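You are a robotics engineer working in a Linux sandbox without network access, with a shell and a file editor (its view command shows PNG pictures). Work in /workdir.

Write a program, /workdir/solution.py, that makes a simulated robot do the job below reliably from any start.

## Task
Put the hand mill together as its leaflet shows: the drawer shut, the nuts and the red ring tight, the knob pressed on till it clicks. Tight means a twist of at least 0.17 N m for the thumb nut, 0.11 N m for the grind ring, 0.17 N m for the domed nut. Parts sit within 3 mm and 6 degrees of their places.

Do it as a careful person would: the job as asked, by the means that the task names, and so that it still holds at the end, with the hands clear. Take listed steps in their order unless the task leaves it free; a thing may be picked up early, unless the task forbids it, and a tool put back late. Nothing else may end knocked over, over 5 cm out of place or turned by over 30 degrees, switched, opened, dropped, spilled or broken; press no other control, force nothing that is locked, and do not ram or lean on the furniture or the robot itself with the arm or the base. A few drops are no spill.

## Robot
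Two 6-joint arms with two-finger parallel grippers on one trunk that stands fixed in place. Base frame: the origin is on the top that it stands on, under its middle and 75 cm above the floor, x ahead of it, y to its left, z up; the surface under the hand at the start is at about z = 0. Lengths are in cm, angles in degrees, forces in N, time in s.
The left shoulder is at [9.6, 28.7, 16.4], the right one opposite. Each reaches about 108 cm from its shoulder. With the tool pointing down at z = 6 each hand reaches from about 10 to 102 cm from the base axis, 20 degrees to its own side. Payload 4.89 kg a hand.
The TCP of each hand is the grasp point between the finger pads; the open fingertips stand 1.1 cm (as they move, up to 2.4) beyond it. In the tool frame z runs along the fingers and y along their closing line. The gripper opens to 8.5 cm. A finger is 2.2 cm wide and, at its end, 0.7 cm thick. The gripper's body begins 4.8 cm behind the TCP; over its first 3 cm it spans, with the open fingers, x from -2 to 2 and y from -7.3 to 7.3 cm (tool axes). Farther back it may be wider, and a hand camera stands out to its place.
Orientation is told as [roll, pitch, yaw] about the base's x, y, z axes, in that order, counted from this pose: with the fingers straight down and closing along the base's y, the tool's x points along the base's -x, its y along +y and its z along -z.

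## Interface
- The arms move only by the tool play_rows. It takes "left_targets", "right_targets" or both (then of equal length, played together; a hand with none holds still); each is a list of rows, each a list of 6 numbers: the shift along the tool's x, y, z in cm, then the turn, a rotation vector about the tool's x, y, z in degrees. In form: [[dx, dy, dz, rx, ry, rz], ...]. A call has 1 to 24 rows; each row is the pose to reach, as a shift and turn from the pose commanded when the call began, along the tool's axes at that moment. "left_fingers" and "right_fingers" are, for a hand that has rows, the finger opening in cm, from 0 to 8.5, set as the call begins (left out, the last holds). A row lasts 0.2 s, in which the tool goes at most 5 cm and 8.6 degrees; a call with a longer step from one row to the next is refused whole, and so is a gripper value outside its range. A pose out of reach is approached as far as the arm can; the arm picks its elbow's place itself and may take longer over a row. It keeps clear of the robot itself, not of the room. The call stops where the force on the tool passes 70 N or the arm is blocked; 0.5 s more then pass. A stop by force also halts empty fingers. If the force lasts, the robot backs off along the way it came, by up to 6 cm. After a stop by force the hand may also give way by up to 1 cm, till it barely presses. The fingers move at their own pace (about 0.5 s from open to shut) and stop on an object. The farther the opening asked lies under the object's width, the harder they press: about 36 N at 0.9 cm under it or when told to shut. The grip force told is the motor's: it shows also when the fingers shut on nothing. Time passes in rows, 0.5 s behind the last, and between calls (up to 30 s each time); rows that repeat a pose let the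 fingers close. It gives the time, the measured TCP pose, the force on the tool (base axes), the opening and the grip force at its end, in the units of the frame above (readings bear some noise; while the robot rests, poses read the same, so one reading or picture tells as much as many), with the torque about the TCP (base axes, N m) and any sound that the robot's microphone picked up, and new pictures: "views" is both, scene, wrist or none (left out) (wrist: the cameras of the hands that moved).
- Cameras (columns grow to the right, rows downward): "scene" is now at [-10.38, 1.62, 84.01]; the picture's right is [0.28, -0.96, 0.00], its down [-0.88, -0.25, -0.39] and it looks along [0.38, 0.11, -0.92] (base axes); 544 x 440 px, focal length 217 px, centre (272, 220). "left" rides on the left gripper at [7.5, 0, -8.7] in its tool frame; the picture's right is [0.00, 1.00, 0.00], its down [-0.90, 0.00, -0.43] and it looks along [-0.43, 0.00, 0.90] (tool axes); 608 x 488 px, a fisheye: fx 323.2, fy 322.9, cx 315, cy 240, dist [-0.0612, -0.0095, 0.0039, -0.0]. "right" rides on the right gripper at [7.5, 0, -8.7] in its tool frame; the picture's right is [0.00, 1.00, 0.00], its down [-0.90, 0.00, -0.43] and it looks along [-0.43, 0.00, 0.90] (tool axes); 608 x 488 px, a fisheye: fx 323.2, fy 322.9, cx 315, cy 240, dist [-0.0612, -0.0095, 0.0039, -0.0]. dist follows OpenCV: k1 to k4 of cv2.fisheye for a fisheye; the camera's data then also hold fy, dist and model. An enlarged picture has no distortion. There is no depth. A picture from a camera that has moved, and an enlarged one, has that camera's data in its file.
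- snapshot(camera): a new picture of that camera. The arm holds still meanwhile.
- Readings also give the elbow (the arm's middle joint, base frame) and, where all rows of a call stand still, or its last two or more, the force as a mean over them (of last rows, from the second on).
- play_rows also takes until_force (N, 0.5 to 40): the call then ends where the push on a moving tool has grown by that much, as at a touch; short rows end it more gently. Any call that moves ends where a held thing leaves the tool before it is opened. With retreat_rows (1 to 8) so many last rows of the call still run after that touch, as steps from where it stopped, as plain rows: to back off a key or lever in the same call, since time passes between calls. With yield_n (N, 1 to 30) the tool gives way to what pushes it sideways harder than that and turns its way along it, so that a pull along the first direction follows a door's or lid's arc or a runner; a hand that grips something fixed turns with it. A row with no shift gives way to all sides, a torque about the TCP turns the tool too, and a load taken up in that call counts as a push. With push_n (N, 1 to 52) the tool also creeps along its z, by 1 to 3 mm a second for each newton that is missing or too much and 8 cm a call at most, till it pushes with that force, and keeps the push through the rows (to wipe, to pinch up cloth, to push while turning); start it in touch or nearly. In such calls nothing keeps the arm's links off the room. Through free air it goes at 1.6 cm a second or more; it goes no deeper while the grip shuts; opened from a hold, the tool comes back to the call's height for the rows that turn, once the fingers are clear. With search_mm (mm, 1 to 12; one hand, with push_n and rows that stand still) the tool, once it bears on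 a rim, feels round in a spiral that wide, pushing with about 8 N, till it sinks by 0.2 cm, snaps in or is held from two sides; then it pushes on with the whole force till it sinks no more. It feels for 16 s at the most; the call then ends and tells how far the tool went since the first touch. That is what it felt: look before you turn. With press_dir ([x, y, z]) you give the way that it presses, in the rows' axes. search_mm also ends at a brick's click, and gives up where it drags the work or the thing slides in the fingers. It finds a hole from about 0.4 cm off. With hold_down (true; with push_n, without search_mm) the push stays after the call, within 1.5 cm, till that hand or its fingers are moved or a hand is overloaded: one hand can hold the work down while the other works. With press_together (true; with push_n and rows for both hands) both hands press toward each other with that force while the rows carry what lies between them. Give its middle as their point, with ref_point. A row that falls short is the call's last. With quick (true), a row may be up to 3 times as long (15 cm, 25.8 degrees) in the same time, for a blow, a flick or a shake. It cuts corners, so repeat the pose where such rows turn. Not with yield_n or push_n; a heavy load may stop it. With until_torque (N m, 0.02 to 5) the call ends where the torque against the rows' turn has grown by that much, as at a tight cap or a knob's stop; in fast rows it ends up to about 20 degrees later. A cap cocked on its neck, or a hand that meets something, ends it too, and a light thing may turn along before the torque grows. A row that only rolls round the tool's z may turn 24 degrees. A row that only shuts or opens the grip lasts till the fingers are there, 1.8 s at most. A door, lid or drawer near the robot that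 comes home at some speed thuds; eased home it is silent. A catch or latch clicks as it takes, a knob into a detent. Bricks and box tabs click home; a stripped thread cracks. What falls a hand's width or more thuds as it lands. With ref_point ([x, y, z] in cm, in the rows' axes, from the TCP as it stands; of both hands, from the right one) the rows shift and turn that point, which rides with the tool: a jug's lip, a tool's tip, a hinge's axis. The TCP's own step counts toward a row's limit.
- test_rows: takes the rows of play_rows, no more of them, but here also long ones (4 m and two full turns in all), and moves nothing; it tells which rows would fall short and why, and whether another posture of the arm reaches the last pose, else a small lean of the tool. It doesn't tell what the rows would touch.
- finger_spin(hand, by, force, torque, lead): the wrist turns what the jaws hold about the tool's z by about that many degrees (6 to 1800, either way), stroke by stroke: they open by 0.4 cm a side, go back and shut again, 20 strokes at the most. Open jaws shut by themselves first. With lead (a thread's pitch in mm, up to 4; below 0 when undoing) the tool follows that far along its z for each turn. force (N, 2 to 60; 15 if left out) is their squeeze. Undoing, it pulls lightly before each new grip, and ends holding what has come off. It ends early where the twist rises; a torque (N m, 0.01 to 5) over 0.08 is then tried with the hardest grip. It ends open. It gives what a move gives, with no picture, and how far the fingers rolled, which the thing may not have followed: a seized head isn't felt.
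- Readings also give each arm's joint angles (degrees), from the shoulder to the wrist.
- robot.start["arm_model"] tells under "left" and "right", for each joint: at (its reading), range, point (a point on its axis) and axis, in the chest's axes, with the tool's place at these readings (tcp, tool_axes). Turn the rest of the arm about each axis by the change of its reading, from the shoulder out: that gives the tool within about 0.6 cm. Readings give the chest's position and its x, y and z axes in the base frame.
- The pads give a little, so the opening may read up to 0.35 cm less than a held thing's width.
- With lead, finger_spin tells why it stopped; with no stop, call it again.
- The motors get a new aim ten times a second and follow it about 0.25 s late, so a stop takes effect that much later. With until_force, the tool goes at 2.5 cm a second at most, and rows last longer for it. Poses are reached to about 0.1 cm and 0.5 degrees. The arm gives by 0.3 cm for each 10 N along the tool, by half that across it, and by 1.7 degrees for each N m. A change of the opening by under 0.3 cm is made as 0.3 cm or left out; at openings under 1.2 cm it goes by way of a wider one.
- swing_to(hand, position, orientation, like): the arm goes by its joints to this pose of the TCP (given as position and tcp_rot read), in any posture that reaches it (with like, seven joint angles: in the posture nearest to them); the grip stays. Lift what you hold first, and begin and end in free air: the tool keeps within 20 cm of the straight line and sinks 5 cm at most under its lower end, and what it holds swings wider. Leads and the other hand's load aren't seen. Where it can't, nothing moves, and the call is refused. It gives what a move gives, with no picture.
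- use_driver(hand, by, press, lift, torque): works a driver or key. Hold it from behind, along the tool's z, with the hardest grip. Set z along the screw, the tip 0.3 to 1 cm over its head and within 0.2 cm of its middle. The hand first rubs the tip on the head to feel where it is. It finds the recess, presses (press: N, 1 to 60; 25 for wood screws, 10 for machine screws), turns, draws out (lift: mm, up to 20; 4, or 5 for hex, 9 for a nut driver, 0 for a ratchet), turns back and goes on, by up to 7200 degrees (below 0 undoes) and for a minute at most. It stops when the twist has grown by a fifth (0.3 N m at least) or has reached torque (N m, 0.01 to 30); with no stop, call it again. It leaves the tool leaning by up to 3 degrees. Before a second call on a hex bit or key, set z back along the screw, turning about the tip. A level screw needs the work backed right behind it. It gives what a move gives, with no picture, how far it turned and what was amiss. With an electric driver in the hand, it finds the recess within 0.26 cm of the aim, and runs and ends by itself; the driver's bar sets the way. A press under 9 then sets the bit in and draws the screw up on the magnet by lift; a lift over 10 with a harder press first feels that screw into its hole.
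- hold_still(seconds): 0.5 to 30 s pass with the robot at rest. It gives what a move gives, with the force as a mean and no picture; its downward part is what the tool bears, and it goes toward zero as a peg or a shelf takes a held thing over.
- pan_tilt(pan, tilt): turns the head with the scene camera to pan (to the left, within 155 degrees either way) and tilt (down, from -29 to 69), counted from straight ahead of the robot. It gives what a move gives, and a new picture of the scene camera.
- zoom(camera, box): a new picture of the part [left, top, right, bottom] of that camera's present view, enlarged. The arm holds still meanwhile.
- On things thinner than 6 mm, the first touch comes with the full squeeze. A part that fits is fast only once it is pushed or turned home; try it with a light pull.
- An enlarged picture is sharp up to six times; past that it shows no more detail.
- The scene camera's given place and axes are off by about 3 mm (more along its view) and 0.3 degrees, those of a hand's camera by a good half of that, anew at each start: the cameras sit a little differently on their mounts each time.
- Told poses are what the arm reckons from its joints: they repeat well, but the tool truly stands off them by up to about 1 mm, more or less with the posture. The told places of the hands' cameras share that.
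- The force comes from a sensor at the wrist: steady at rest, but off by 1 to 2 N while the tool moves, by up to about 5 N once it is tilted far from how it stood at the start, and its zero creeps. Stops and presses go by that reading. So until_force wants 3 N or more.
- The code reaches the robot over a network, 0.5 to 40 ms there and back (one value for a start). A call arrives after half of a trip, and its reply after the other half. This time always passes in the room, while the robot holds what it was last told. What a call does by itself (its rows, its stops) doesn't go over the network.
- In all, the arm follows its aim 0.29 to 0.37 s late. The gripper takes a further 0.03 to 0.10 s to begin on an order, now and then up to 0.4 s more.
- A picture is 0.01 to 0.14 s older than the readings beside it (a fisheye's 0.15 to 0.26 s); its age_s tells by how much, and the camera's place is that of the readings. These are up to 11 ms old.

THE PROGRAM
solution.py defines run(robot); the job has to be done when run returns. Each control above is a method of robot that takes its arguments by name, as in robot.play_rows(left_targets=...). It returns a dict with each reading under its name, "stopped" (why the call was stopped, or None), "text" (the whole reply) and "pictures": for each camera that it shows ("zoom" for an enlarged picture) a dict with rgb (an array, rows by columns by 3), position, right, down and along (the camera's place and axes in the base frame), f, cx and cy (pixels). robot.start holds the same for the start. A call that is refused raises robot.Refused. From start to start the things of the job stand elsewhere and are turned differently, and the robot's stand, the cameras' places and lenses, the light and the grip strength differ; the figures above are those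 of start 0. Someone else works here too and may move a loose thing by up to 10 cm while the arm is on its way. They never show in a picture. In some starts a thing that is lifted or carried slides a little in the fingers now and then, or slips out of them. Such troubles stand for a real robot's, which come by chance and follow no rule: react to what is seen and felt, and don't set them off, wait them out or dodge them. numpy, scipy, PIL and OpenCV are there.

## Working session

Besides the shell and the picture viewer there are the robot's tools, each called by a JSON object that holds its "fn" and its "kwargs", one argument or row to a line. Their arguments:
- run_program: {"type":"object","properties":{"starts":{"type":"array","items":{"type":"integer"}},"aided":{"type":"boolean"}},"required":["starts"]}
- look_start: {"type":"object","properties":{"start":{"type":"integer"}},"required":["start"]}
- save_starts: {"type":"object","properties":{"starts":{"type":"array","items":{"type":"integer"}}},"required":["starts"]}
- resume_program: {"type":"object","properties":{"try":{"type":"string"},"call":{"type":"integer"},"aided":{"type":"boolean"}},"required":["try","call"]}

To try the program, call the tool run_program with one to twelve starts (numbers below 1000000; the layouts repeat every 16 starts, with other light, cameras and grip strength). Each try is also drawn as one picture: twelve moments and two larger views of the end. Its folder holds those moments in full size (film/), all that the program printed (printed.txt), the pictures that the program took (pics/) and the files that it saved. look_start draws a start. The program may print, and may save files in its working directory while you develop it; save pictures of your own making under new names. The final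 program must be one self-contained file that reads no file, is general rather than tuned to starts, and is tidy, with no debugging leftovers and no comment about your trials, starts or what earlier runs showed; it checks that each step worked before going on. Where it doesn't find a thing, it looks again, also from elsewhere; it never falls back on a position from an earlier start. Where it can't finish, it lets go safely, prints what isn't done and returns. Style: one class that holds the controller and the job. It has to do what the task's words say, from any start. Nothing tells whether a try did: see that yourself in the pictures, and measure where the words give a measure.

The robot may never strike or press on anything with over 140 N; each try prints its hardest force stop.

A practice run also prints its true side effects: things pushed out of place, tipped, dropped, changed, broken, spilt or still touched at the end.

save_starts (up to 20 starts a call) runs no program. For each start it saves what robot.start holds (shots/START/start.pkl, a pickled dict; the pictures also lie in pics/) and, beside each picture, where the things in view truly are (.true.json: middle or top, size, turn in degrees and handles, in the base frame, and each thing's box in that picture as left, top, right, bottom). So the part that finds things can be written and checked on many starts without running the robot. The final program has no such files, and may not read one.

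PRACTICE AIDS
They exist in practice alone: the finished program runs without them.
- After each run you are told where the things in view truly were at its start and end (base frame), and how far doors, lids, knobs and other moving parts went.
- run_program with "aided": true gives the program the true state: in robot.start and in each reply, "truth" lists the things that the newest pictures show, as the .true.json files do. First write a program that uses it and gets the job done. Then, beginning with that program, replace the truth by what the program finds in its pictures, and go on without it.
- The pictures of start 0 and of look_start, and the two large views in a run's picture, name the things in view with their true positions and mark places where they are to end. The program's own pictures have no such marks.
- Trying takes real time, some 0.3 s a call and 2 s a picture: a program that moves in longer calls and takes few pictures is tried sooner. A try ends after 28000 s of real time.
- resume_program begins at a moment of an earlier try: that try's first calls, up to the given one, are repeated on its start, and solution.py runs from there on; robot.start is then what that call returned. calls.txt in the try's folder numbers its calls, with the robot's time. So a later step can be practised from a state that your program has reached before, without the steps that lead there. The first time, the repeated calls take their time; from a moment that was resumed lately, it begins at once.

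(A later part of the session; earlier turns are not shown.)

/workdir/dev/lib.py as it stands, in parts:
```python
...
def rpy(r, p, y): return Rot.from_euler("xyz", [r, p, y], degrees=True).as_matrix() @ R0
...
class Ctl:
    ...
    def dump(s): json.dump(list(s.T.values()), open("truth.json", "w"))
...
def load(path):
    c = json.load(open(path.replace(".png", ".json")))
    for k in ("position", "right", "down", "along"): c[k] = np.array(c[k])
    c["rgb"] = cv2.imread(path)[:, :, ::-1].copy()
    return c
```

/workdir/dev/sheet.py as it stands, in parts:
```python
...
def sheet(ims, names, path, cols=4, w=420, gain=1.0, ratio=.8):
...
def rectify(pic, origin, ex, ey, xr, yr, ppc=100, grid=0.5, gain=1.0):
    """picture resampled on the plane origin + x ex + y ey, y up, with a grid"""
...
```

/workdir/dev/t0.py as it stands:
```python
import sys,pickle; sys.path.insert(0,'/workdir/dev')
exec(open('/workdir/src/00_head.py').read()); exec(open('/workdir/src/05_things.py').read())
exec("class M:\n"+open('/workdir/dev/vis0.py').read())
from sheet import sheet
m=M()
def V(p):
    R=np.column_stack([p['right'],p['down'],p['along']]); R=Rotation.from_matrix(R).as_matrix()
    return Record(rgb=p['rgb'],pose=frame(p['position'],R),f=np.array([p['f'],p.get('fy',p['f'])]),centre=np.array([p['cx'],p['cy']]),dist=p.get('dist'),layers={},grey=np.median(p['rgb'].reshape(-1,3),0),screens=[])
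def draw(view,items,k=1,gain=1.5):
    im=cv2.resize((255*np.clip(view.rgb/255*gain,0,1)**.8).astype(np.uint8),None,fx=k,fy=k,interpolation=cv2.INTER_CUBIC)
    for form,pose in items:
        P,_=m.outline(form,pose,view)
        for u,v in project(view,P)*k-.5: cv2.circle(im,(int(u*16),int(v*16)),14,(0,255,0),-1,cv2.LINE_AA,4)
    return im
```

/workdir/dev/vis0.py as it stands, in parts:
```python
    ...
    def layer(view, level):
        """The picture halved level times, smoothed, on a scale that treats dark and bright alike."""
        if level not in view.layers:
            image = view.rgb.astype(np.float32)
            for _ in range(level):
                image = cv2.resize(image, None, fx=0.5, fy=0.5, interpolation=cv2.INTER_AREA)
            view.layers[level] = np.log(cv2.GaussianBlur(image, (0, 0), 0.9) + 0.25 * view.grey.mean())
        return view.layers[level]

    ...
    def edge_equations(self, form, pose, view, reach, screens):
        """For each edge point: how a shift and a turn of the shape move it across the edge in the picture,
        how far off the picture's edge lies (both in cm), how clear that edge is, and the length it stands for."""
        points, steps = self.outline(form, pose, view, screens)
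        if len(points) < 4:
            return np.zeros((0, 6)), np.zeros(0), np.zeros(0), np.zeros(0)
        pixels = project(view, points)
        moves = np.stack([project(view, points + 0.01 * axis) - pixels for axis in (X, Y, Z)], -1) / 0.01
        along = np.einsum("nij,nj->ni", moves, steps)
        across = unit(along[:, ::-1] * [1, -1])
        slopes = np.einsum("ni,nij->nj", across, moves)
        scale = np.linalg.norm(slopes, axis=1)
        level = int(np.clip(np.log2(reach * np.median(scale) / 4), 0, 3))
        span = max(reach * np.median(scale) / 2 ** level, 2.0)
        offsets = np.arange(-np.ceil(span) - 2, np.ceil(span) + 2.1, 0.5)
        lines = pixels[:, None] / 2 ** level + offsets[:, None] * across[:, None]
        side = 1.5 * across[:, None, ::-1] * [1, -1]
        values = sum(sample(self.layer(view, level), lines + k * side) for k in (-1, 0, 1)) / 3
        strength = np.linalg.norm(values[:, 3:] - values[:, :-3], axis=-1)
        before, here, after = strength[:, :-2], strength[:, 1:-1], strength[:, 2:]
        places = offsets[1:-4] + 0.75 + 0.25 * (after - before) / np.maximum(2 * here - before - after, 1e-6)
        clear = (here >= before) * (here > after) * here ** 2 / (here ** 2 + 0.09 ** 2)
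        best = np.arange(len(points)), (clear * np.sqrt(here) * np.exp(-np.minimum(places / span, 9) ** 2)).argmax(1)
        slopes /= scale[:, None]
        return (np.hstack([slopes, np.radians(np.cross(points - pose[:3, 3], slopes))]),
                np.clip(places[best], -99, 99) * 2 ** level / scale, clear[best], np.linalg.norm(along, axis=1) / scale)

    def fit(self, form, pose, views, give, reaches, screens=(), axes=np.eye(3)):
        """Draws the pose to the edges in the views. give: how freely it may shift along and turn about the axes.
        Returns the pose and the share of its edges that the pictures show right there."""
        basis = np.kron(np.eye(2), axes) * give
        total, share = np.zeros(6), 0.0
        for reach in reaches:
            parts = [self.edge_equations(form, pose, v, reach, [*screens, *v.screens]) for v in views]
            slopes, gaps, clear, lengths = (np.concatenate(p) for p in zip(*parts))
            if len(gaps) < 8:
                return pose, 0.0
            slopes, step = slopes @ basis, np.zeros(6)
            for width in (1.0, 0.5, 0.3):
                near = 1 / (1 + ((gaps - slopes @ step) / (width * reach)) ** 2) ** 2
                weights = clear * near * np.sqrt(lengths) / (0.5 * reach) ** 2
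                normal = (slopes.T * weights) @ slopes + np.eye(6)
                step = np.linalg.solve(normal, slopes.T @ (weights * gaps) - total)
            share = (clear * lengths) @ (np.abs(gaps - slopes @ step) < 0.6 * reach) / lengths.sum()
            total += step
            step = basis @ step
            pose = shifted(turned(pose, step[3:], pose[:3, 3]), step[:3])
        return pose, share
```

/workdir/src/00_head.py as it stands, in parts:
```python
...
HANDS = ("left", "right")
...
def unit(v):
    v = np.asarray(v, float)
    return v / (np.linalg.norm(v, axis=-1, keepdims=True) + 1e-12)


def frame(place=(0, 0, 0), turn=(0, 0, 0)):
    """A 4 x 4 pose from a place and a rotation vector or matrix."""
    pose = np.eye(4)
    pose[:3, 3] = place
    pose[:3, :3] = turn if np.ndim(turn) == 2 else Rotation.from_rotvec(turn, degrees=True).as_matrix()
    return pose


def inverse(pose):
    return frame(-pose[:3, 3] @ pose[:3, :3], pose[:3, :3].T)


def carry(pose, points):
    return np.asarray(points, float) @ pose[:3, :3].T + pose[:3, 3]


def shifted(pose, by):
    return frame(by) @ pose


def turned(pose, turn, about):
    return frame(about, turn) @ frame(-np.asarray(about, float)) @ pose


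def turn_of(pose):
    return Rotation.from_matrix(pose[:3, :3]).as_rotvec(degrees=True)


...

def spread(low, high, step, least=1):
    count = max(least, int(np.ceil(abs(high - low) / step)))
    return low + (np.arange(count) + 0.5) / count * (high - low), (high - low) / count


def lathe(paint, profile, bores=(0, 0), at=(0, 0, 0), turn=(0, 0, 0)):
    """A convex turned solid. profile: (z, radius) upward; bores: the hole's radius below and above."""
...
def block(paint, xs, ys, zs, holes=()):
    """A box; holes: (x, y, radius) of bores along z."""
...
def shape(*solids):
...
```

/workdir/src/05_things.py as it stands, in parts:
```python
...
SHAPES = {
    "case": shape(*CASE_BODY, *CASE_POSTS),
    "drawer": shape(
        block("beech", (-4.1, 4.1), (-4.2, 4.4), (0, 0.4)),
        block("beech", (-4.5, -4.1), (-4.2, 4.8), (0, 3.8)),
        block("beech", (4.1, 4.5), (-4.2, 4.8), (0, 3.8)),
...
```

View /workdir/pics/a.png

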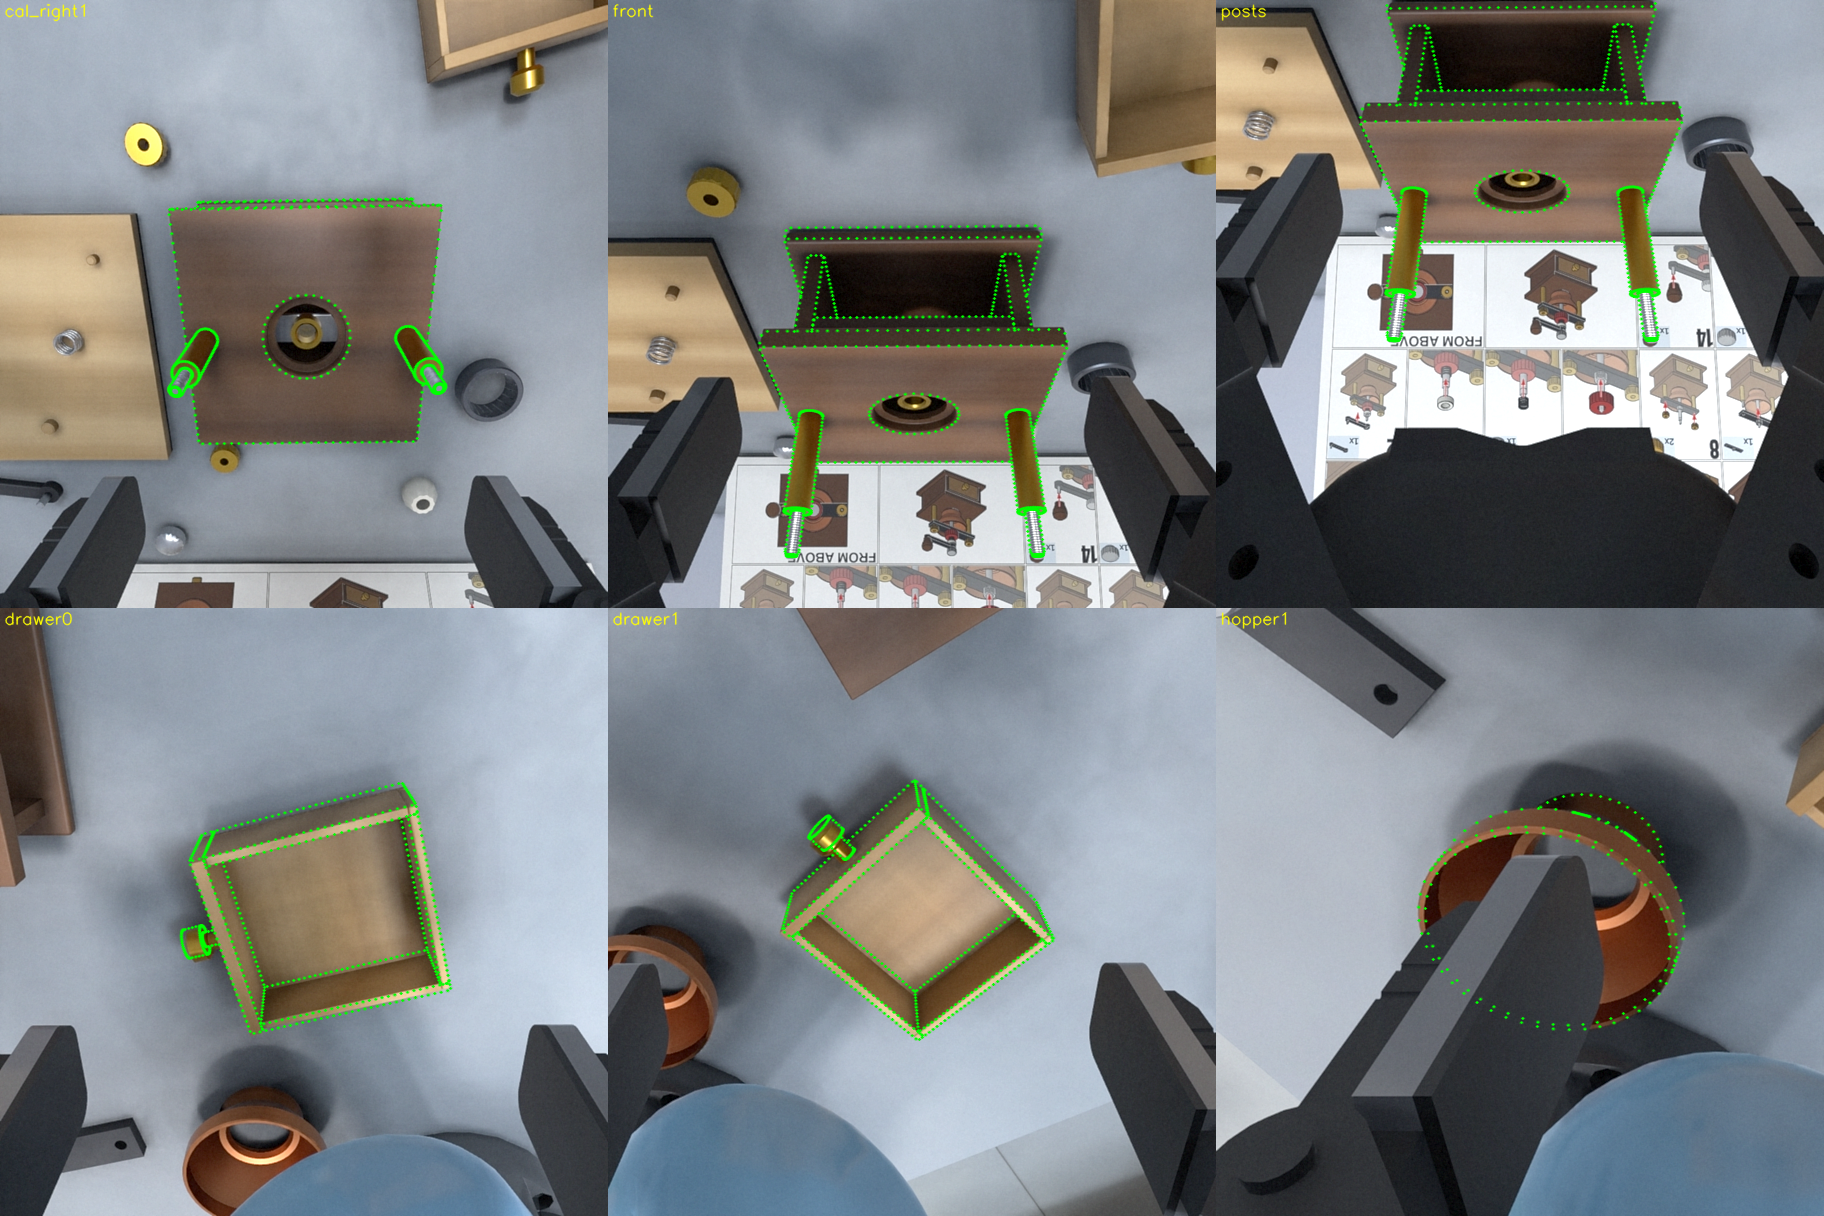

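```bash
cd /workdir; python3 - <<'EOF'
s=open('dev/vis0.py').read()
a=s.index("    def fit(self")
s=s[:a]+'''    def fit(self, form, pose, views, give, reaches, screens=(), axes=np.eye(3), mount_give=(0,) * 6):
        """Draws the pose to the edges in the views. give: how freely it may shift along and turn about the axes;
        mount_give: the same for the camera on its mount. Returns the pose and the share of its edges seen there."""
        basis, mount = np.kron(np.eye(2), axes) * give, np.diag(mount_give)
        total, share = np.zeros(12), 0.0
        for reach in reaches:
            parts = []
            for view in views:
                slopes, *rest = self.edge_equations(form, pose, view, reach, [*screens, *view.screens])
                lever = np.radians(np.cross(pose[:3, 3] - view.pose[:3, 3], slopes[:, :3]))
                camera = -np.hstack([slopes[:, :3], slopes[:, 3:] + lever]) @ np.kron(np.eye(2), view.pose[:3, :3])
                parts.append([np.hstack([slopes @ basis, camera @ mount]), *rest])
            slopes, gaps, clear, lengths = (np.concatenate(p) for p in zip(*parts))
            if len(gaps) < 8:
                return pose, 0.0
            step = np.zeros(12)
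            for width in (1.0, 0.5, 0.3):
                near = 1 / (1 + ((gaps - slopes @ step) / (width * reach)) ** 2) ** 2
                weights = clear * near * np.sqrt(lengths) / (0.5 * reach) ** 2
                step = np.linalg.solve((slopes.T * weights) @ slopes + np.eye(12), slopes.T @ (weights * gaps) - total)
            share = (clear * lengths) @ (np.abs(gaps - slopes @ step) < 0.6 * reach) / lengths.sum()
            total += step
            move, slip = basis @ step[:6], mount @ step[6:]
            pose = shifted(turned(pose, move[3:], pose[:3, 3]), move[:3])
            for view in views:
                view.pose = view.pose @ frame(slip[:3], slip[3:])
        return pose, share

'''
open('dev/vis0.py','w').write(s)
EOF
cat >> dev/t0.py <<'EOF'
class Dev(M):
    """dimension refinement: items = [(views, pose, give)], build(params) -> shape"""
    def outline(self, form, pose, view, screens=()):
        P,S=M.outline(self,form,pose,view,screens)
        from scipy.spatial import cKDTree
        L=np.hstack([carry(inverse(pose),P),S@pose[:3,:3]])
        self.idx=cKDTree(form.edges[:,:6]).query(L)[1] if len(P) else []
        return P,S
    def dims(self,build,par,items,reaches=(.15,.1,.07,.05,.05),sig=.15):
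        names=list(par); x0=np.array([par[k] for k in names],float); x=x0.copy()
        for reach in reaches:
            form=build(**dict(zip(names,x))); D=[]
            for i in range(len(x)):
                for e in (1e-4,-1e-4):
                    f2=build(**dict(zip(names,x+e*np.eye(len(x))[i])))
                    if len(f2.edges)==len(form.edges): break
                D.append((f2.edges[:,:3]-form.edges[:,:3])/e)
            D=np.array(D); n=len(x)+6*len(items); H=np.eye(n); g=np.zeros(n); g[:len(x)]=-(x-x0)/sig
            for j,it in enumerate(items):
                for v in it[0]:
                    A,r,c,l=self.edge_equations(form,it[1],v,reach,v.screens)
                    if not len(r): continue
                    J=np.zeros((len(r),n)); J[:,:len(x)]=np.einsum('knj,nj->nk',D[:,self.idx],A[:,:3]@it[1][:3,:3])*sig
                    J[:,len(x)+6*j:len(x)+6*j+6]=A*it[2]
                    w=c*np.sqrt(l)/(1+(r/(.5*reach))**2)**2/(.3*reach)**2
                    H+=(J.T*w)@J; g+=J.T@(w*r)
            s=np.linalg.solve(H,g); x+=s[:len(x)]*sig
            for j,it in enumerate(items):
                mv=s[len(x)+6*j:len(x)+6*j+6]*it[2]; it[1]=shifted(turned(it[1],mv[3:],it[1][:3,3]),mv[:3])
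        sd=np.sqrt(np.diag(np.linalg.inv(H)))[:len(x)]*sig
        print(' '.join(f'{k}={a:.3f}({b*1000:.0f})' for k,a,b in zip(names,x,sd)))
        return dict(zip(names,x))
d=Dev()
EOF
cat > dev/t1.py <<'EOF'
exec(open('/workdir/dev/t0.py').read())
o=pickle.load(open('/workdir/runs/007_start0/out.pkl','rb'))
o5=pickle.load(open('/workdir/runs/005_start0/out.pkl','rb'))
def case(a=6.4,fl=.8,wo=5.4,wi=4.6,fr=5.2,bk=5.2,un=6.4,de=7.2,hr=2.3,px=5.3,pr=.6,pt=11.9,tr=.29,top=13.7,bz=6.7,br=.85,bi=.55,lz=6.7,lr=1.7,li=4.8):
    return shape(block("w",(-6.4,6.4),(-6.4,6.4),(0,fl)),block("w",(-wo,-wi),(-fr,bk),(fl,un)),block("w",(wi,wo),(-fr,bk),(fl,un)),block("w",(-wi,wi),(4.6,bk),(fl,un)),block("w",(-wi,wi),(-fr,-4.6),(li,un)),block("w",(-a,a),(-a,a),(un,de),[(0,0,hr)]),
      *[p for x in (-px,px) for p in (lathe("b",[(de,pr),(pt,pr)],at=(x,0,0)),lathe("s",[(pt,tr),(top-.12,tr),(top,.2)],at=(x,0,0)))])
par=dict(a=6.4,fl=.8,wo=5.4,wi=4.6,fr=5.2,bk=5.2,un=6.4,de=7.2,hr=2.3,px=5.3,pr=.6,pt=11.9,tr=.29,top=13.7,li=4.8)
mount={}
for rnd in range(3):
    form=case(**par); items=[]
    for h in HANDS:
        views=[V(o[f'cal_{h}{i}']) for i in range(4)]; t=views[0].pose.copy()
        q,s=m.fit(form,frame([32,9.6,0],-90*Z),views,[.5,.5,.03,.1,.1,2],[.6,.4,.3,.2,.1,.07,.05,.05],mount_give=[.25]*3+[.3]*3)
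        mount[h]=inverse(t)@views[0].pose
        print(h,q[:3,3].round(3),turn_of(q@frame(turn=90*Z)).round(2),round(s,2),'mount',mount[h][:3,3].round(3),turn_of(mount[h]).round(2))
        items.append([views,q,np.array([.1,.1,.001,.05,.05,.2])])
        for v in views:
            qq,s=m.fit(form,q,[v],[.5,.5,.5,.3,.3,2],[.1,.07,.05])
            if rnd==2: print('   ',(qq[:3,3]+qq[:3,2]*10-q[:3,3]-q[:3,2]*10).round(3),turn_of(qq@inverse(q)).round(2))
    def W(p,h): v=V(p); v.pose=v.pose@mount[h]; return v
    for v in [W(o['front'],'right'),W(o['posts'],'right'),W(o5['case_d'],'right'),W(o5['case_b'],'left'),W(o5['case_c'],'left')]:
        qq,s=m.fit(form,q,[v],[.1,.1,.1,.1,.1,.2],[.2,.1,.07]); items.append([[v],qq,np.array([.05,.05,.05,.05,.05,.05])])
        if rnd==2: print('  other',(qq[:3,3]-q[:3,3]).round(2),round(s,2))
    par=d.dims(case,par,items)
pickle.dump(mount,open('/workdir/dev/mount0.pkl','wb'))
EOF
python3 dev/t1.py
```

```text
left [3.197e+01 9.633e+00 2.000e-03] [-0.02  0.05  0.63] 0.55 mount [-0.034  0.056  0.214] [0.11 0.   0.03]
right [3.2058e+01 9.6460e+00 1.0000e-03] [0.06 0.1  0.68] 0.52 mount [-0.054 -0.221 -0.024] [0.1  0.06 0.02]Traceback (most recent call last):
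  File "/workdir/dev/t1.py", line 24, in <module>
    par=d.dims(case,par,items)
  File "<string>", line 31, in dims
ValueError: operands could not be broadcast together with shapes (5064,3) (5072,3) 
```

```bash
cd /workdir; sed -i 's/x0=np.array(\[par\[k\] for k in names\],float); x=x0.copy()/x0=np.array([par[k] for k in names],float); x=x0+np.random.default_rng(0).uniform(-.003,.003,len(x0))/; s/for e in (1e-4,-1e-4)/for e in (1e-6,-1e-6)/' dev/t0.py; sed -i 's/count = max(least, int(np.ceil(abs(high - low) \/ step)))/count = max(1, int(abs(high - low) \/ step + 0.7))/; s/def spread(low, high, step, least=1):/def spread(low, high, step):/' src/00_head.py; echo "np.set_printoptions(suppress=True,linewidth=200)" >> dev/t0.py; python3 dev/t1.py
```

```text
left [31.97   9.633  0.002] [-0.02  0.05  0.63] 0.55 mount [-0.034  0.056  0.214] [0.11 0.   0.03]
right [32.058  9.646  0.001] [0.06 0.1  0.68] 0.52 mount [-0.054 -0.221 -0.024] [0.1  0.06 0.02]
a=6.423(1) fl=0.827(5) wo=5.454(5) wi=4.680(4) fr=5.259(12) bk=5.141(24) un=6.195(4) de=7.139(3) hr=2.228(2) px=5.320(1) pr=0.571(1) pt=11.857(4) tr=0.299(1) top=13.739(4) li=4.754(9)
left [31.965  9.633  0.001] [0.04 0.09 0.6 ] 0.63 mount [0.001 0.052 0.211] [ 0.11 -0.08  0.  ]
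right [32.061  9.646  0.001] [0.06 0.08 0.65] 0.66 mount [-0.058 -0.23  -0.034] [0.09 0.07 0.03]
a=6.428(1) fl=0.842(4) wo=5.424(4) wi=4.666(3) fr=5.357(6) bk=5.302(20) un=6.182(4) de=7.125(3) hr=2.224(2) px=5.326(1) pr=0.567(1) pt=11.845(4) tr=0.296(1) top=13.739(4) li=4.811(6)
left [31.964  9.633  0.001] [0.05 0.1  0.6 ] 0.63 mount [-0.002  0.061  0.212] [ 0.13 -0.08  0.01]
    [0.006 0.033 0.027] [-0.15  0.08 -0.01]
    [ 0.022 -0.011 -0.021] [-0.12  0.08 -0.02]
    [-0.003 -0.033  0.027] [ 0.25 -0.06 -0.01]
    [-0.008  0.023 -0.035] [-0.15  0.02 -0.04]
right [32.063  9.646  0.001] [0.06 0.08 0.65] 0.66 mount [-0.059 -0.235 -0.041] [0.08 0.07 0.03]
    [-0.003  0.043  0.026] [-0.25  0.   -0.02]
    [ 0.021  0.001 -0.026] [0.02 0.05 0.01]
    [-0.002 -0.011  0.014] [0.1  0.04 0.03]
    [ 0.007 -0.009 -0.01 ] [-0.04  0.11 -0.03]
  other [0.09 0.02 0.02] 0.79
  other [0.08 0.02 0.01] 0.8
  other [0.09 0.2  0.15] 0.59
  other [-0.13 -0.14  0.01] 0.64
  other [-0.05 -0.12 -0.08] 0.7
a=6.430(1) fl=0.841(4) wo=5.420(4) wi=4.663(3) fr=5.361(6) bk=5.328(18) un=6.180(4) de=7.123(3) hr=2.224(2) px=5.328(1) pr=0.566(1) pt=11.842(4) tr=0.295(1) top=13.740(4) li=4.812(6)
```

```bash
cd /workdir; python3 - <<'EOF'
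s=open('dev/vis0.py').read()
s=s.replace('"""The picture halved level times, smoothed, on a scale that treats dark and bright alike."""','"""The picture halved level times and smoothed, with the table\'s grey as its unit."""')
s=s.replace("np.log(cv2.GaussianBlur(image, (0, 0), 0.9) + 0.25 * view.grey.mean())","cv2.GaussianBlur(image, (0, 0), 0.8) / view.grey.astype(np.float32)")
s=s.replace("""        clear = (here >= before) * (here > after) * here ** 2 / (here ** 2 + 0.09 ** 2)
        best = np.arange(len(points)), (clear * np.sqrt(here) *""","""        contrast = here / (values[:, 2:-3].mean(-1) + 0.3)
        clear = (here >= before) * (here > after) * contrast ** 2 / (contrast ** 2 + 0.08 ** 2)
        best = np.arange(len(points)), (clear * np.sqrt(contrast) *""")
open('dev/vis0.py','w').write(s)
s=open('dev/t1.py').read()
s=s.replace("par=dict(a=6.4,fl=.8,wo=5.4,wi=4.6,fr=5.2,bk=5.2,un=6.4,de=7.2,hr=2.3,px=5.3,pr=.6,pt=11.9,tr=.29,top=13.7,li=4.8)","par=dict(a=6.4,fl=.8,wo=5.4,wi=4.65,fr=5.35,bk=5.35,un=6.2,de=7.1,hr=2.2,px=5.3,pr=.56,pt=11.8,tr=.29,top=13.7,li=4.8)")
open('dev/t1.py','w').write(s)
EOF
python3 dev/t1.py | tail -17
cat > dev/t2.py <<'EOF'
exec(open('/workdir/dev/t0.py').read())
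from sheet import rectify
o=pickle.load(open('/workdir/runs/007_start0/out.pkl','rb'))
from lib import rpy
ims=[];ks=[]
for k in ['grip8.5','grip4','grip0','gripside','gripcam']:
    r=o[k]['reading']; p=np.array(r['right_position']); R=rpy(*r['right_tcp_rot'])
    ex=R[:,0] if k=='gripside' else R[:,1]
    ims.append(rectify(o[k],p,ex,-R[:,2],(-11,11),(-3.5,18.5),ppc=27,grid=1,gain=1.8)); ks.append(k)
ims.append(o['own4']['rgb']); ks.append('own4')
sheet(ims,ks,'/workdir/pics/a.png',cols=3,w=594,ratio=1)
EOF
python3 dev/t2.py
```

```text
a=6.407(1) fl=0.871(4) wo=5.403(4) wi=4.639(3) fr=5.370(6) bk=5.330(19) un=6.151(4) de=7.092(2) hr=2.224(2) px=5.307(1) pr=0.585(1) pt=11.791(3) tr=0.290(1) top=13.677(3) li=4.812(6)
left [31.97   9.632  0.002] [0.01 0.05 0.6 ] 0.68 mount [-0.001  0.013  0.327] [ 0.11 -0.08  0.01]
    [0.008 0.011 0.005] [-0.06  0.1   0.  ]
    [ 0.013 -0.015 -0.015] [-0.11  0.05 -0.03]
    [-0.001  0.004 -0.005] [ 0.04 -0.12 -0.05]
    [-0.016  0.009  0.01 ] [-0.13  0.   -0.05]
right [32.062  9.65   0.003] [0.08 0.07 0.66] 0.7 mount [-0.067 -0.256  0.093] [0.11 0.09 0.03]
    [-0.003  0.016 -0.003] [-0.12 -0.07  0.02]
    [ 0.019 -0.001 -0.028] [ 0.02 -0.01 -0.  ]
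    [-0.002 -0.002  0.005] [0.06 0.04 0.01]
    [ 0.001 -0.015  0.019] [-0.01  0.09 -0.03]
  other [ 0.07  0.02 -0.  ] 0.83
  other [ 0.07  0.02 -0.01] 0.85
  other [0.04 0.2  0.15] 0.69
  other [-0.11 -0.09  0.  ] 0.66
  other [-0.07 -0.11 -0.07] 0.75
a=6.409(1) fl=0.866(4) wo=5.404(4) wi=4.641(3) fr=5.370(6) bk=5.322(17) un=6.149(4) de=7.091(2) hr=2.224(2) px=5.309(1) pr=0.586(1) pt=11.789(3) tr=0.290(1) top=13.673(3) li=4.809(6)
```

View /workdir/pics/a.png

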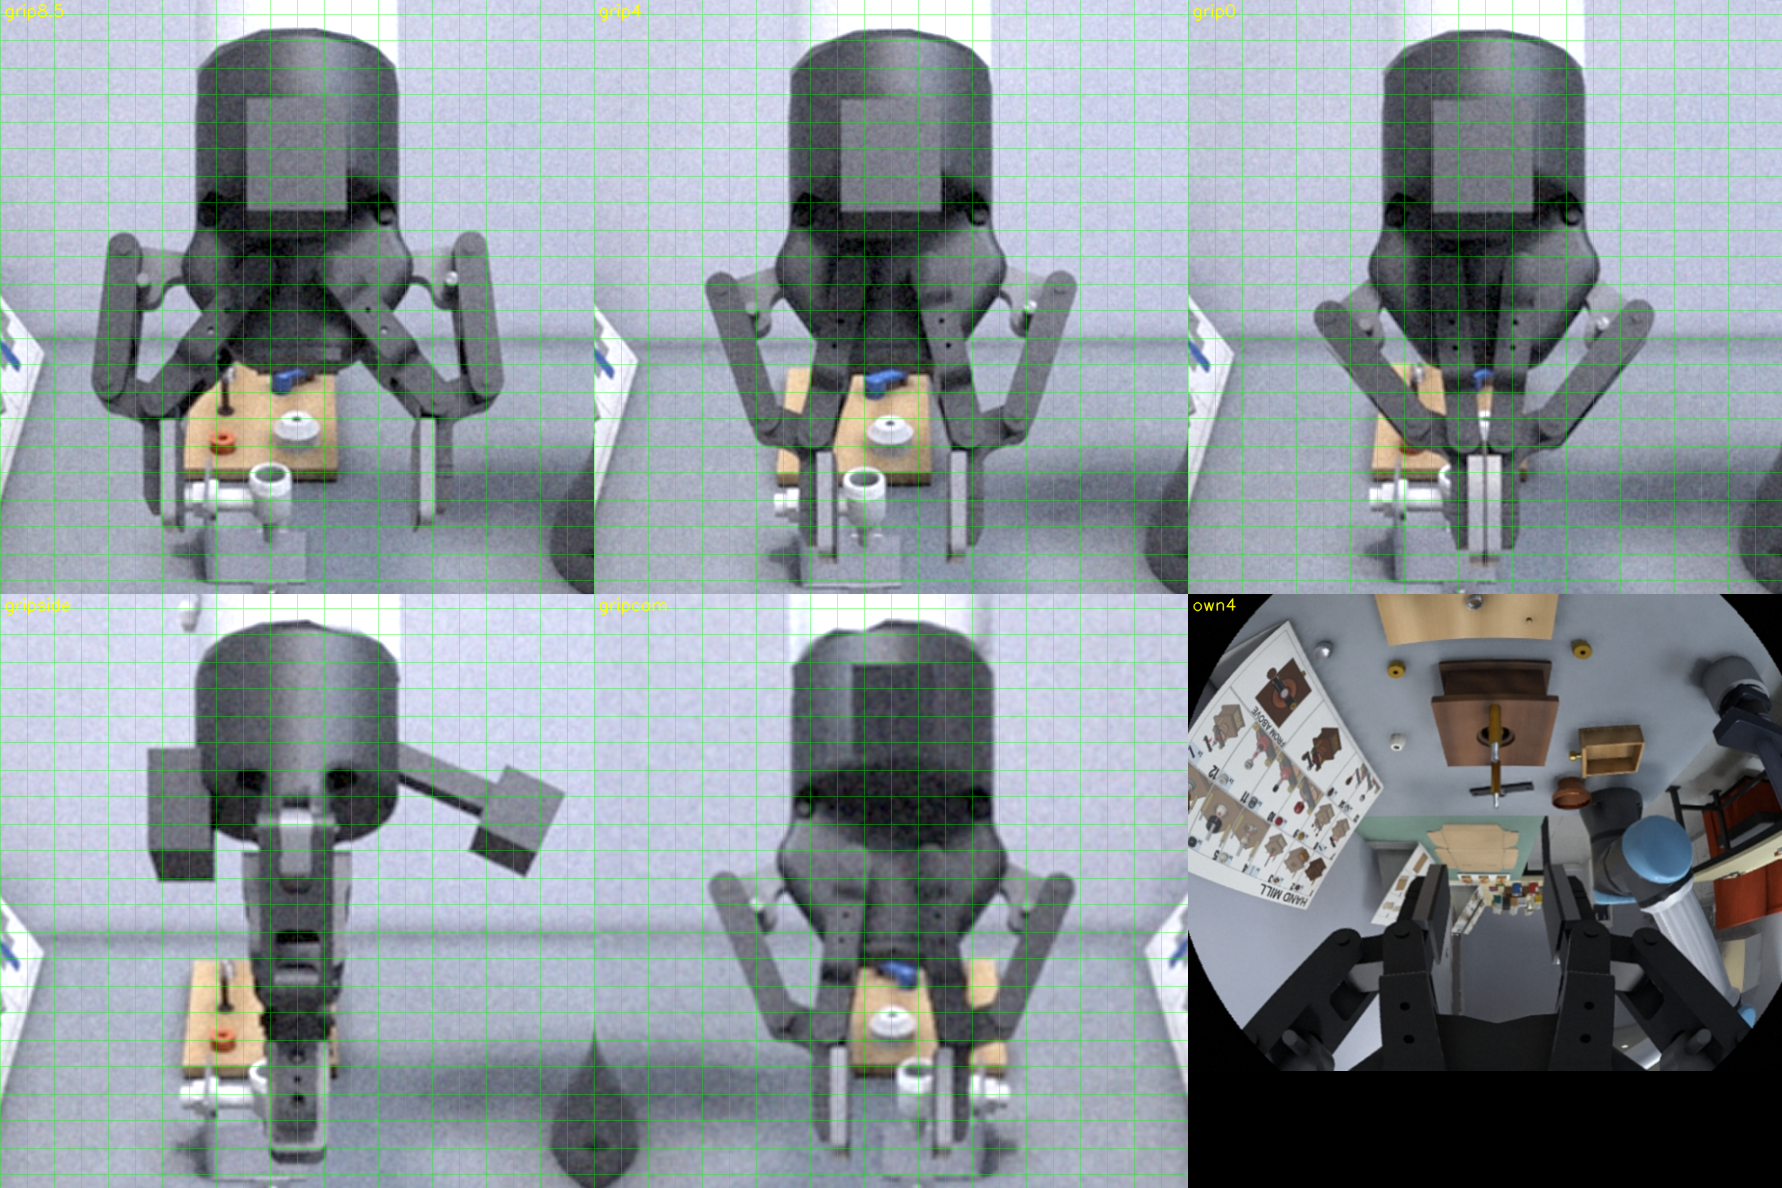

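```bash
cd /workdir
cat > dev/t2.py <<'EOF'
exec(open('/workdir/dev/t0.py').read())
from lib import rpy
o=pickle.load(open('/workdir/runs/007_start0/out.pkl','rb'))
for k,p in o.items():
    if k.startswith('cal_'):
        h=k[4:-1]; r=p['reading']; T=frame(r[h+'_position'],rpy(*r[h+'_tcp_rot'])); C=inverse(T)@V(p).pose
        print(k,C[:3,3].round(3),turn_of(C@frame(turn=-90*Z)).round(2),r[h+'_position'],r[h+'_tcp_rot'],(V(p).pose@frame(-np.array([7.52,0,-8.71])@C[:3,:3]))[:3,3].round(2))
mount=pickle.load(open('/workdir/dev/mount0.pkl','rb'))
o5=pickle.load(open('/workdir/runs/005_start0/out.pkl','rb'))
o6=pickle.load(open('/workdir/runs/006_start0/out.pkl','rb'))
def W(p,h): v=V(p); v.pose=v.pose@mount[h]; return v
def refine(build,par,specs,rounds=2):
    for _ in range(rounds):
        form=build(**par); items=[]
        for v,p,give in specs:
            q,s=m.fit(form,p,[v],give,[.3,.2,.15,.1,.07]); items.append([[v],q,np.array(give)*.4])
        par=d.dims(build,par,items)
    return par
G=[.15,.15,.01,.05,.05,1]
def drawer(a=4.5,t=.4,f=4.8,ft=.6,b=4.8,h=3.8,fl=.4,kz=1.9,k0=5.9,k1=6.8,kr=.7,sr=.35,fw=4.5):
    return shape(block("b",(t-a,a-t),(ft-f,b-t),(0,fl)),block("b",(-a,t-a),(ft-f,b),(0,h)),block("b",(a-t,a),(ft-f,b),(0,h)),block("b",(t-a,a-t),(b-t,b),(0,h)),block("b",(-fw,fw),(-f,ft-f),(0,h)),
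      lathe("b",[(f,sr),(k0,sr)],at=(0,0,kz),turn=90*X),lathe("b",[(k0,kr),(k1,kr)],at=(0,0,kz),turn=90*X))
P=frame([14.9-.97,19.7-.24,0],104.5*Z)
refine(drawer,dict(a=4.45,t=.4,ft=.6,b=4.8,h=3.8,fl=.4,kz=1.9,k0=5.9,k1=6.8,kr=.7,sr=.35,fw=4.5),[(W(o['drawer0'],'right'),P,G),(W(o['drawer1'],'right'),P,G),(W(o5['drawer_top'],'left'),P,G),(W(o5['drawer_d'],'right'),P,G)])
def bridge(l=6.3,w=1.2,t=.6,hr=.35,br=.82,top=1.8,bi=.55,px=5.3): return shape(block("b",(-l,l),(-w,w),(0,t),[(-px,0,hr),(px,0,hr)]),lathe("s",[(t,br),(top,br)],(0,bi)))
P=frame([30.9,36.1,0],14.5*Z)
refine(bridge,dict(l=6.3,w=1.2,t=.6,hr=.35,br=.82,top=1.8,bi=.55,px=5.3),[(W(o5['bridge_b'],'left'),P,G),(W(o5['bridge_c'],'left'),P,G)])
def crank(hr=1.,t=.8,w=.6,L=7.5,er=.8,pr=.3,top=2.2,sq=.375): return shape(lathe("b",[(0,hr),(t,hr)]),block("b",(.8,7),(-w,w),(0,t)),lathe("b",[(0,er),(t,er)],at=(L,0,0)),lathe("s",[(t,pr),(top-.1,pr),(top,.22)],at=(L,0,0)),block("b",(-sq,sq),(-sq,sq),(0,t)))
P=frame([46.4,-14.7,0],82*Z)@frame([-3.65,0,0])
refine(crank,dict(hr=1.,t=.8,w=.6,L=7.5,er=.8,pr=.3,top=2.2,sq=.375),[(W(o5['crank_top'],'right'),P,G),(W(o5['crank_a'],'right'),P,G)])
def held(n,tag,z):
    p=o6[n+'_'+tag]; t,R=p['tool']; return W(p,'left'),frame(t,R)@frame([0,0,z],180*Y),[.2,.2,.2,.5,.5,.01]
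def tipz(w): return 1.1+np.sqrt(5.714**2-(w/2-.49)**2)-4.3045
def both(n,z,w): return [held(n,t,tipz(w)+z) for t in ('side','under')]
T=[.15,.15,.01,.05,.05,.01]
def nut(nr=.7,nh=.5,R=1.08,H=1.4,b0=.38,b1=.31): return shape(lathe("b",[(0,nr),(nh,nr)],(b0,0)),lathe("b",[(nh,R),(H,R)],(0,b1)))
refine(nut,dict(nr=.7,nh=.5,R=1.08,H=1.4,b0=.38,b1=.31),both('nut',.6,2.2)+[(W(o5['nut_a'],'right'),frame([22.7,.6,0]),T),(W(o5['nut_b'],'right'),frame([22.7,.6,0]),T)])
def cyl(R=1,H=1,b0=.5,b1=.5): return shape(lathe("b",[(0,R),(H,R)],(b0,b1)))
refine(cyl,dict(R=1.68,H=1.4,b0=1.,b1=.55),both('ring',.4,3.4)+[(W(o5['ring_'+k],'right'),frame([21.1,-12.1,0]),T) for k in 'abc'])
refine(cyl,dict(R=1.1,H=.9,b0=.6,b1=.6),both('collar',.2,2.2)+[(W(o5['collar_b'],'right'),frame([12.6,-14.9,0]),T)])
refine(cyl,dict(R=2.1,H=1.8,b0=1.55,b1=1.7),both('burr',.8,4.2)+[(W(o5['burr_'+k],'left'),frame([37.9,22.3,0]),T) for k in 'ab'])
def three(r0=1,z1=1,r1=1,z2=2,r2=1,b0=.5,b1=.5): return shape(lathe("b",[(0,r0),(z1,r1),(z2,r2)],(b0,b1)))
refine(three,dict(r0=1.38,r1=1.18,z1=.9,z2=1.8,r2=.78,b0=.62,b1=.53),both('cone',.3,2.8)+[(W(o5['cone_'+k],'left'),frame([47.2,18.5,0]),T) for k in 'abc'])
def knob(r0=.95,z1=1.5,r1=1.32,z2=2.4,r2=1.38,z3=2.8,r3=.9,z4=3.,b=.36): return shape(lathe("w",[(0,r0),(z1,r1),(z2,r2),(z3,r3),(z4,.3)],(b,0)))
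refine(knob,dict(r0=.95,r1=1.32,z2=2.4,r2=1.38,r3=.9,z4=3.,b=.36),both('knob',1.5,2.8)+[(W(o5['knob_'+k],'right'),frame([28.8,-26.1,0]),T) for k in 'abc'])
def dome(nr=.7,nh=.5,R=1.18,H=1.4,z3=1.6,z4=1.7,b=.38): return shape(lathe("s",[(0,nr),(nh,nr)],(b,0)),lathe("s",[(nh,R),(H,R),(z3,.75),(z4,.25)]))
refine(dome,dict(nr=.7,nh=.5,R=1.18,H=1.4,z3=1.6,z4=1.7,b=.38),both('dome',.6,2.4)+[(W(o5['dome_'+k],'right'),frame([51.6,-1.8,0]),T) for k in 'c'])
EOF
python3 dev/t2.py | awk 'NR<=8 || NR%2==0'
```

```text
cal_left0 [ 7.535 -0.037 -8.699] [ -0.01 -25.56  -0.1 ] [32.07, 9.59, 22.0] [-0.2, -0.3, -90.2] [32.03  9.6  21.99]
cal_left1 [ 7.525 -0.004 -8.713] [  0.03 -25.44  -0.09] [32.03, 9.61, 21.95] [0.3, -0.1, 0.0] [32.03  9.61 21.95]
cal_left2 [ 7.5    0.001 -8.7  ] [ -0.1  -25.47  -0.09] [31.95, 9.6, 22.01] [0.0, 0.0, 89.7] [31.95  9.62 22.  ]
cal_left3 [ 7.532  0.013 -8.737] [ -0.02 -25.47  -0.08] [31.96, 9.67, 27.96] [-0.3, 0.1, 45.5] [31.94  9.67 27.99]
cal_right0 [ 7.51   0.084 -8.711] [  0.03 -25.54  -0.05] [31.97, 9.53, 22.07] [-0.3, 0.0, -90.0] [32.05  9.52 22.07]
cal_right1 [ 7.445 -0.011 -8.723] [  0.05 -25.51  -0.06] [32.03, 9.58, 21.98] [-0.1, -0.1, -0.2] [32.11  9.57 21.99]
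cal_right2 [ 7.52  -0.057 -8.736] [ -0.06 -25.48  -0.03] [32.01, 9.64, 21.97] [-0.2, -0.2, 90.1] [32.07  9.64 22.  ]
cal_right3 [ 7.446 -0.054 -8.73 ] [  0.01 -25.41  -0.03] [31.98, 9.58, 28.04] [-0.1, 0.0, 45.3] [32.07  9.59 28.06]
a=4.411(3) t=0.354(3) ft=0.572(3) b=4.813(6) h=3.751(10) fl=0.267(14) kz=2.041(16) k0=5.807(5) k1=6.681(7) kr=0.635(8) sr=0.262(7) fw=4.358(8)
l=6.241(6) w=1.185(2) t=0.785(9) hr=0.355(4) br=0.825(3) top=1.796(10) bi=0.533(3) px=5.271(6)
hr=1.005(3) t=0.746(8) w=0.557(3) L=7.499(5) er=0.802(3) pr=0.298(4) top=2.165(13) sq=0.374(5)
nr=0.698(5) nh=0.400(7) R=1.001(2) H=1.404(9) b0=0.393(6) b1=0.330(4)
R=1.675(2) H=1.368(7) b0=1.011(6) b1=0.549(3)
R=1.100(3) H=0.784(10) b0=0.531(5) b1=0.533(4)
R=2.076(3) H=1.776(8) b0=1.585(6) b1=1.687(3)
r0=1.358(5) r1=1.288(13) z1=0.861(40) z2=1.784(9) r2=0.857(3) b0=0.539(6) b1=0.529(3)
r0=0.898(4) r1=1.317(4) z2=2.591(7) r2=1.297(3) r3=1.047(16) z4=3.227(12) b=0.405(7)
nr=0.698(5) nh=0.472(7) R=1.169(5) H=1.317(7) z3=1.586(7) z4=1.700(150) b=0.395(6)
```

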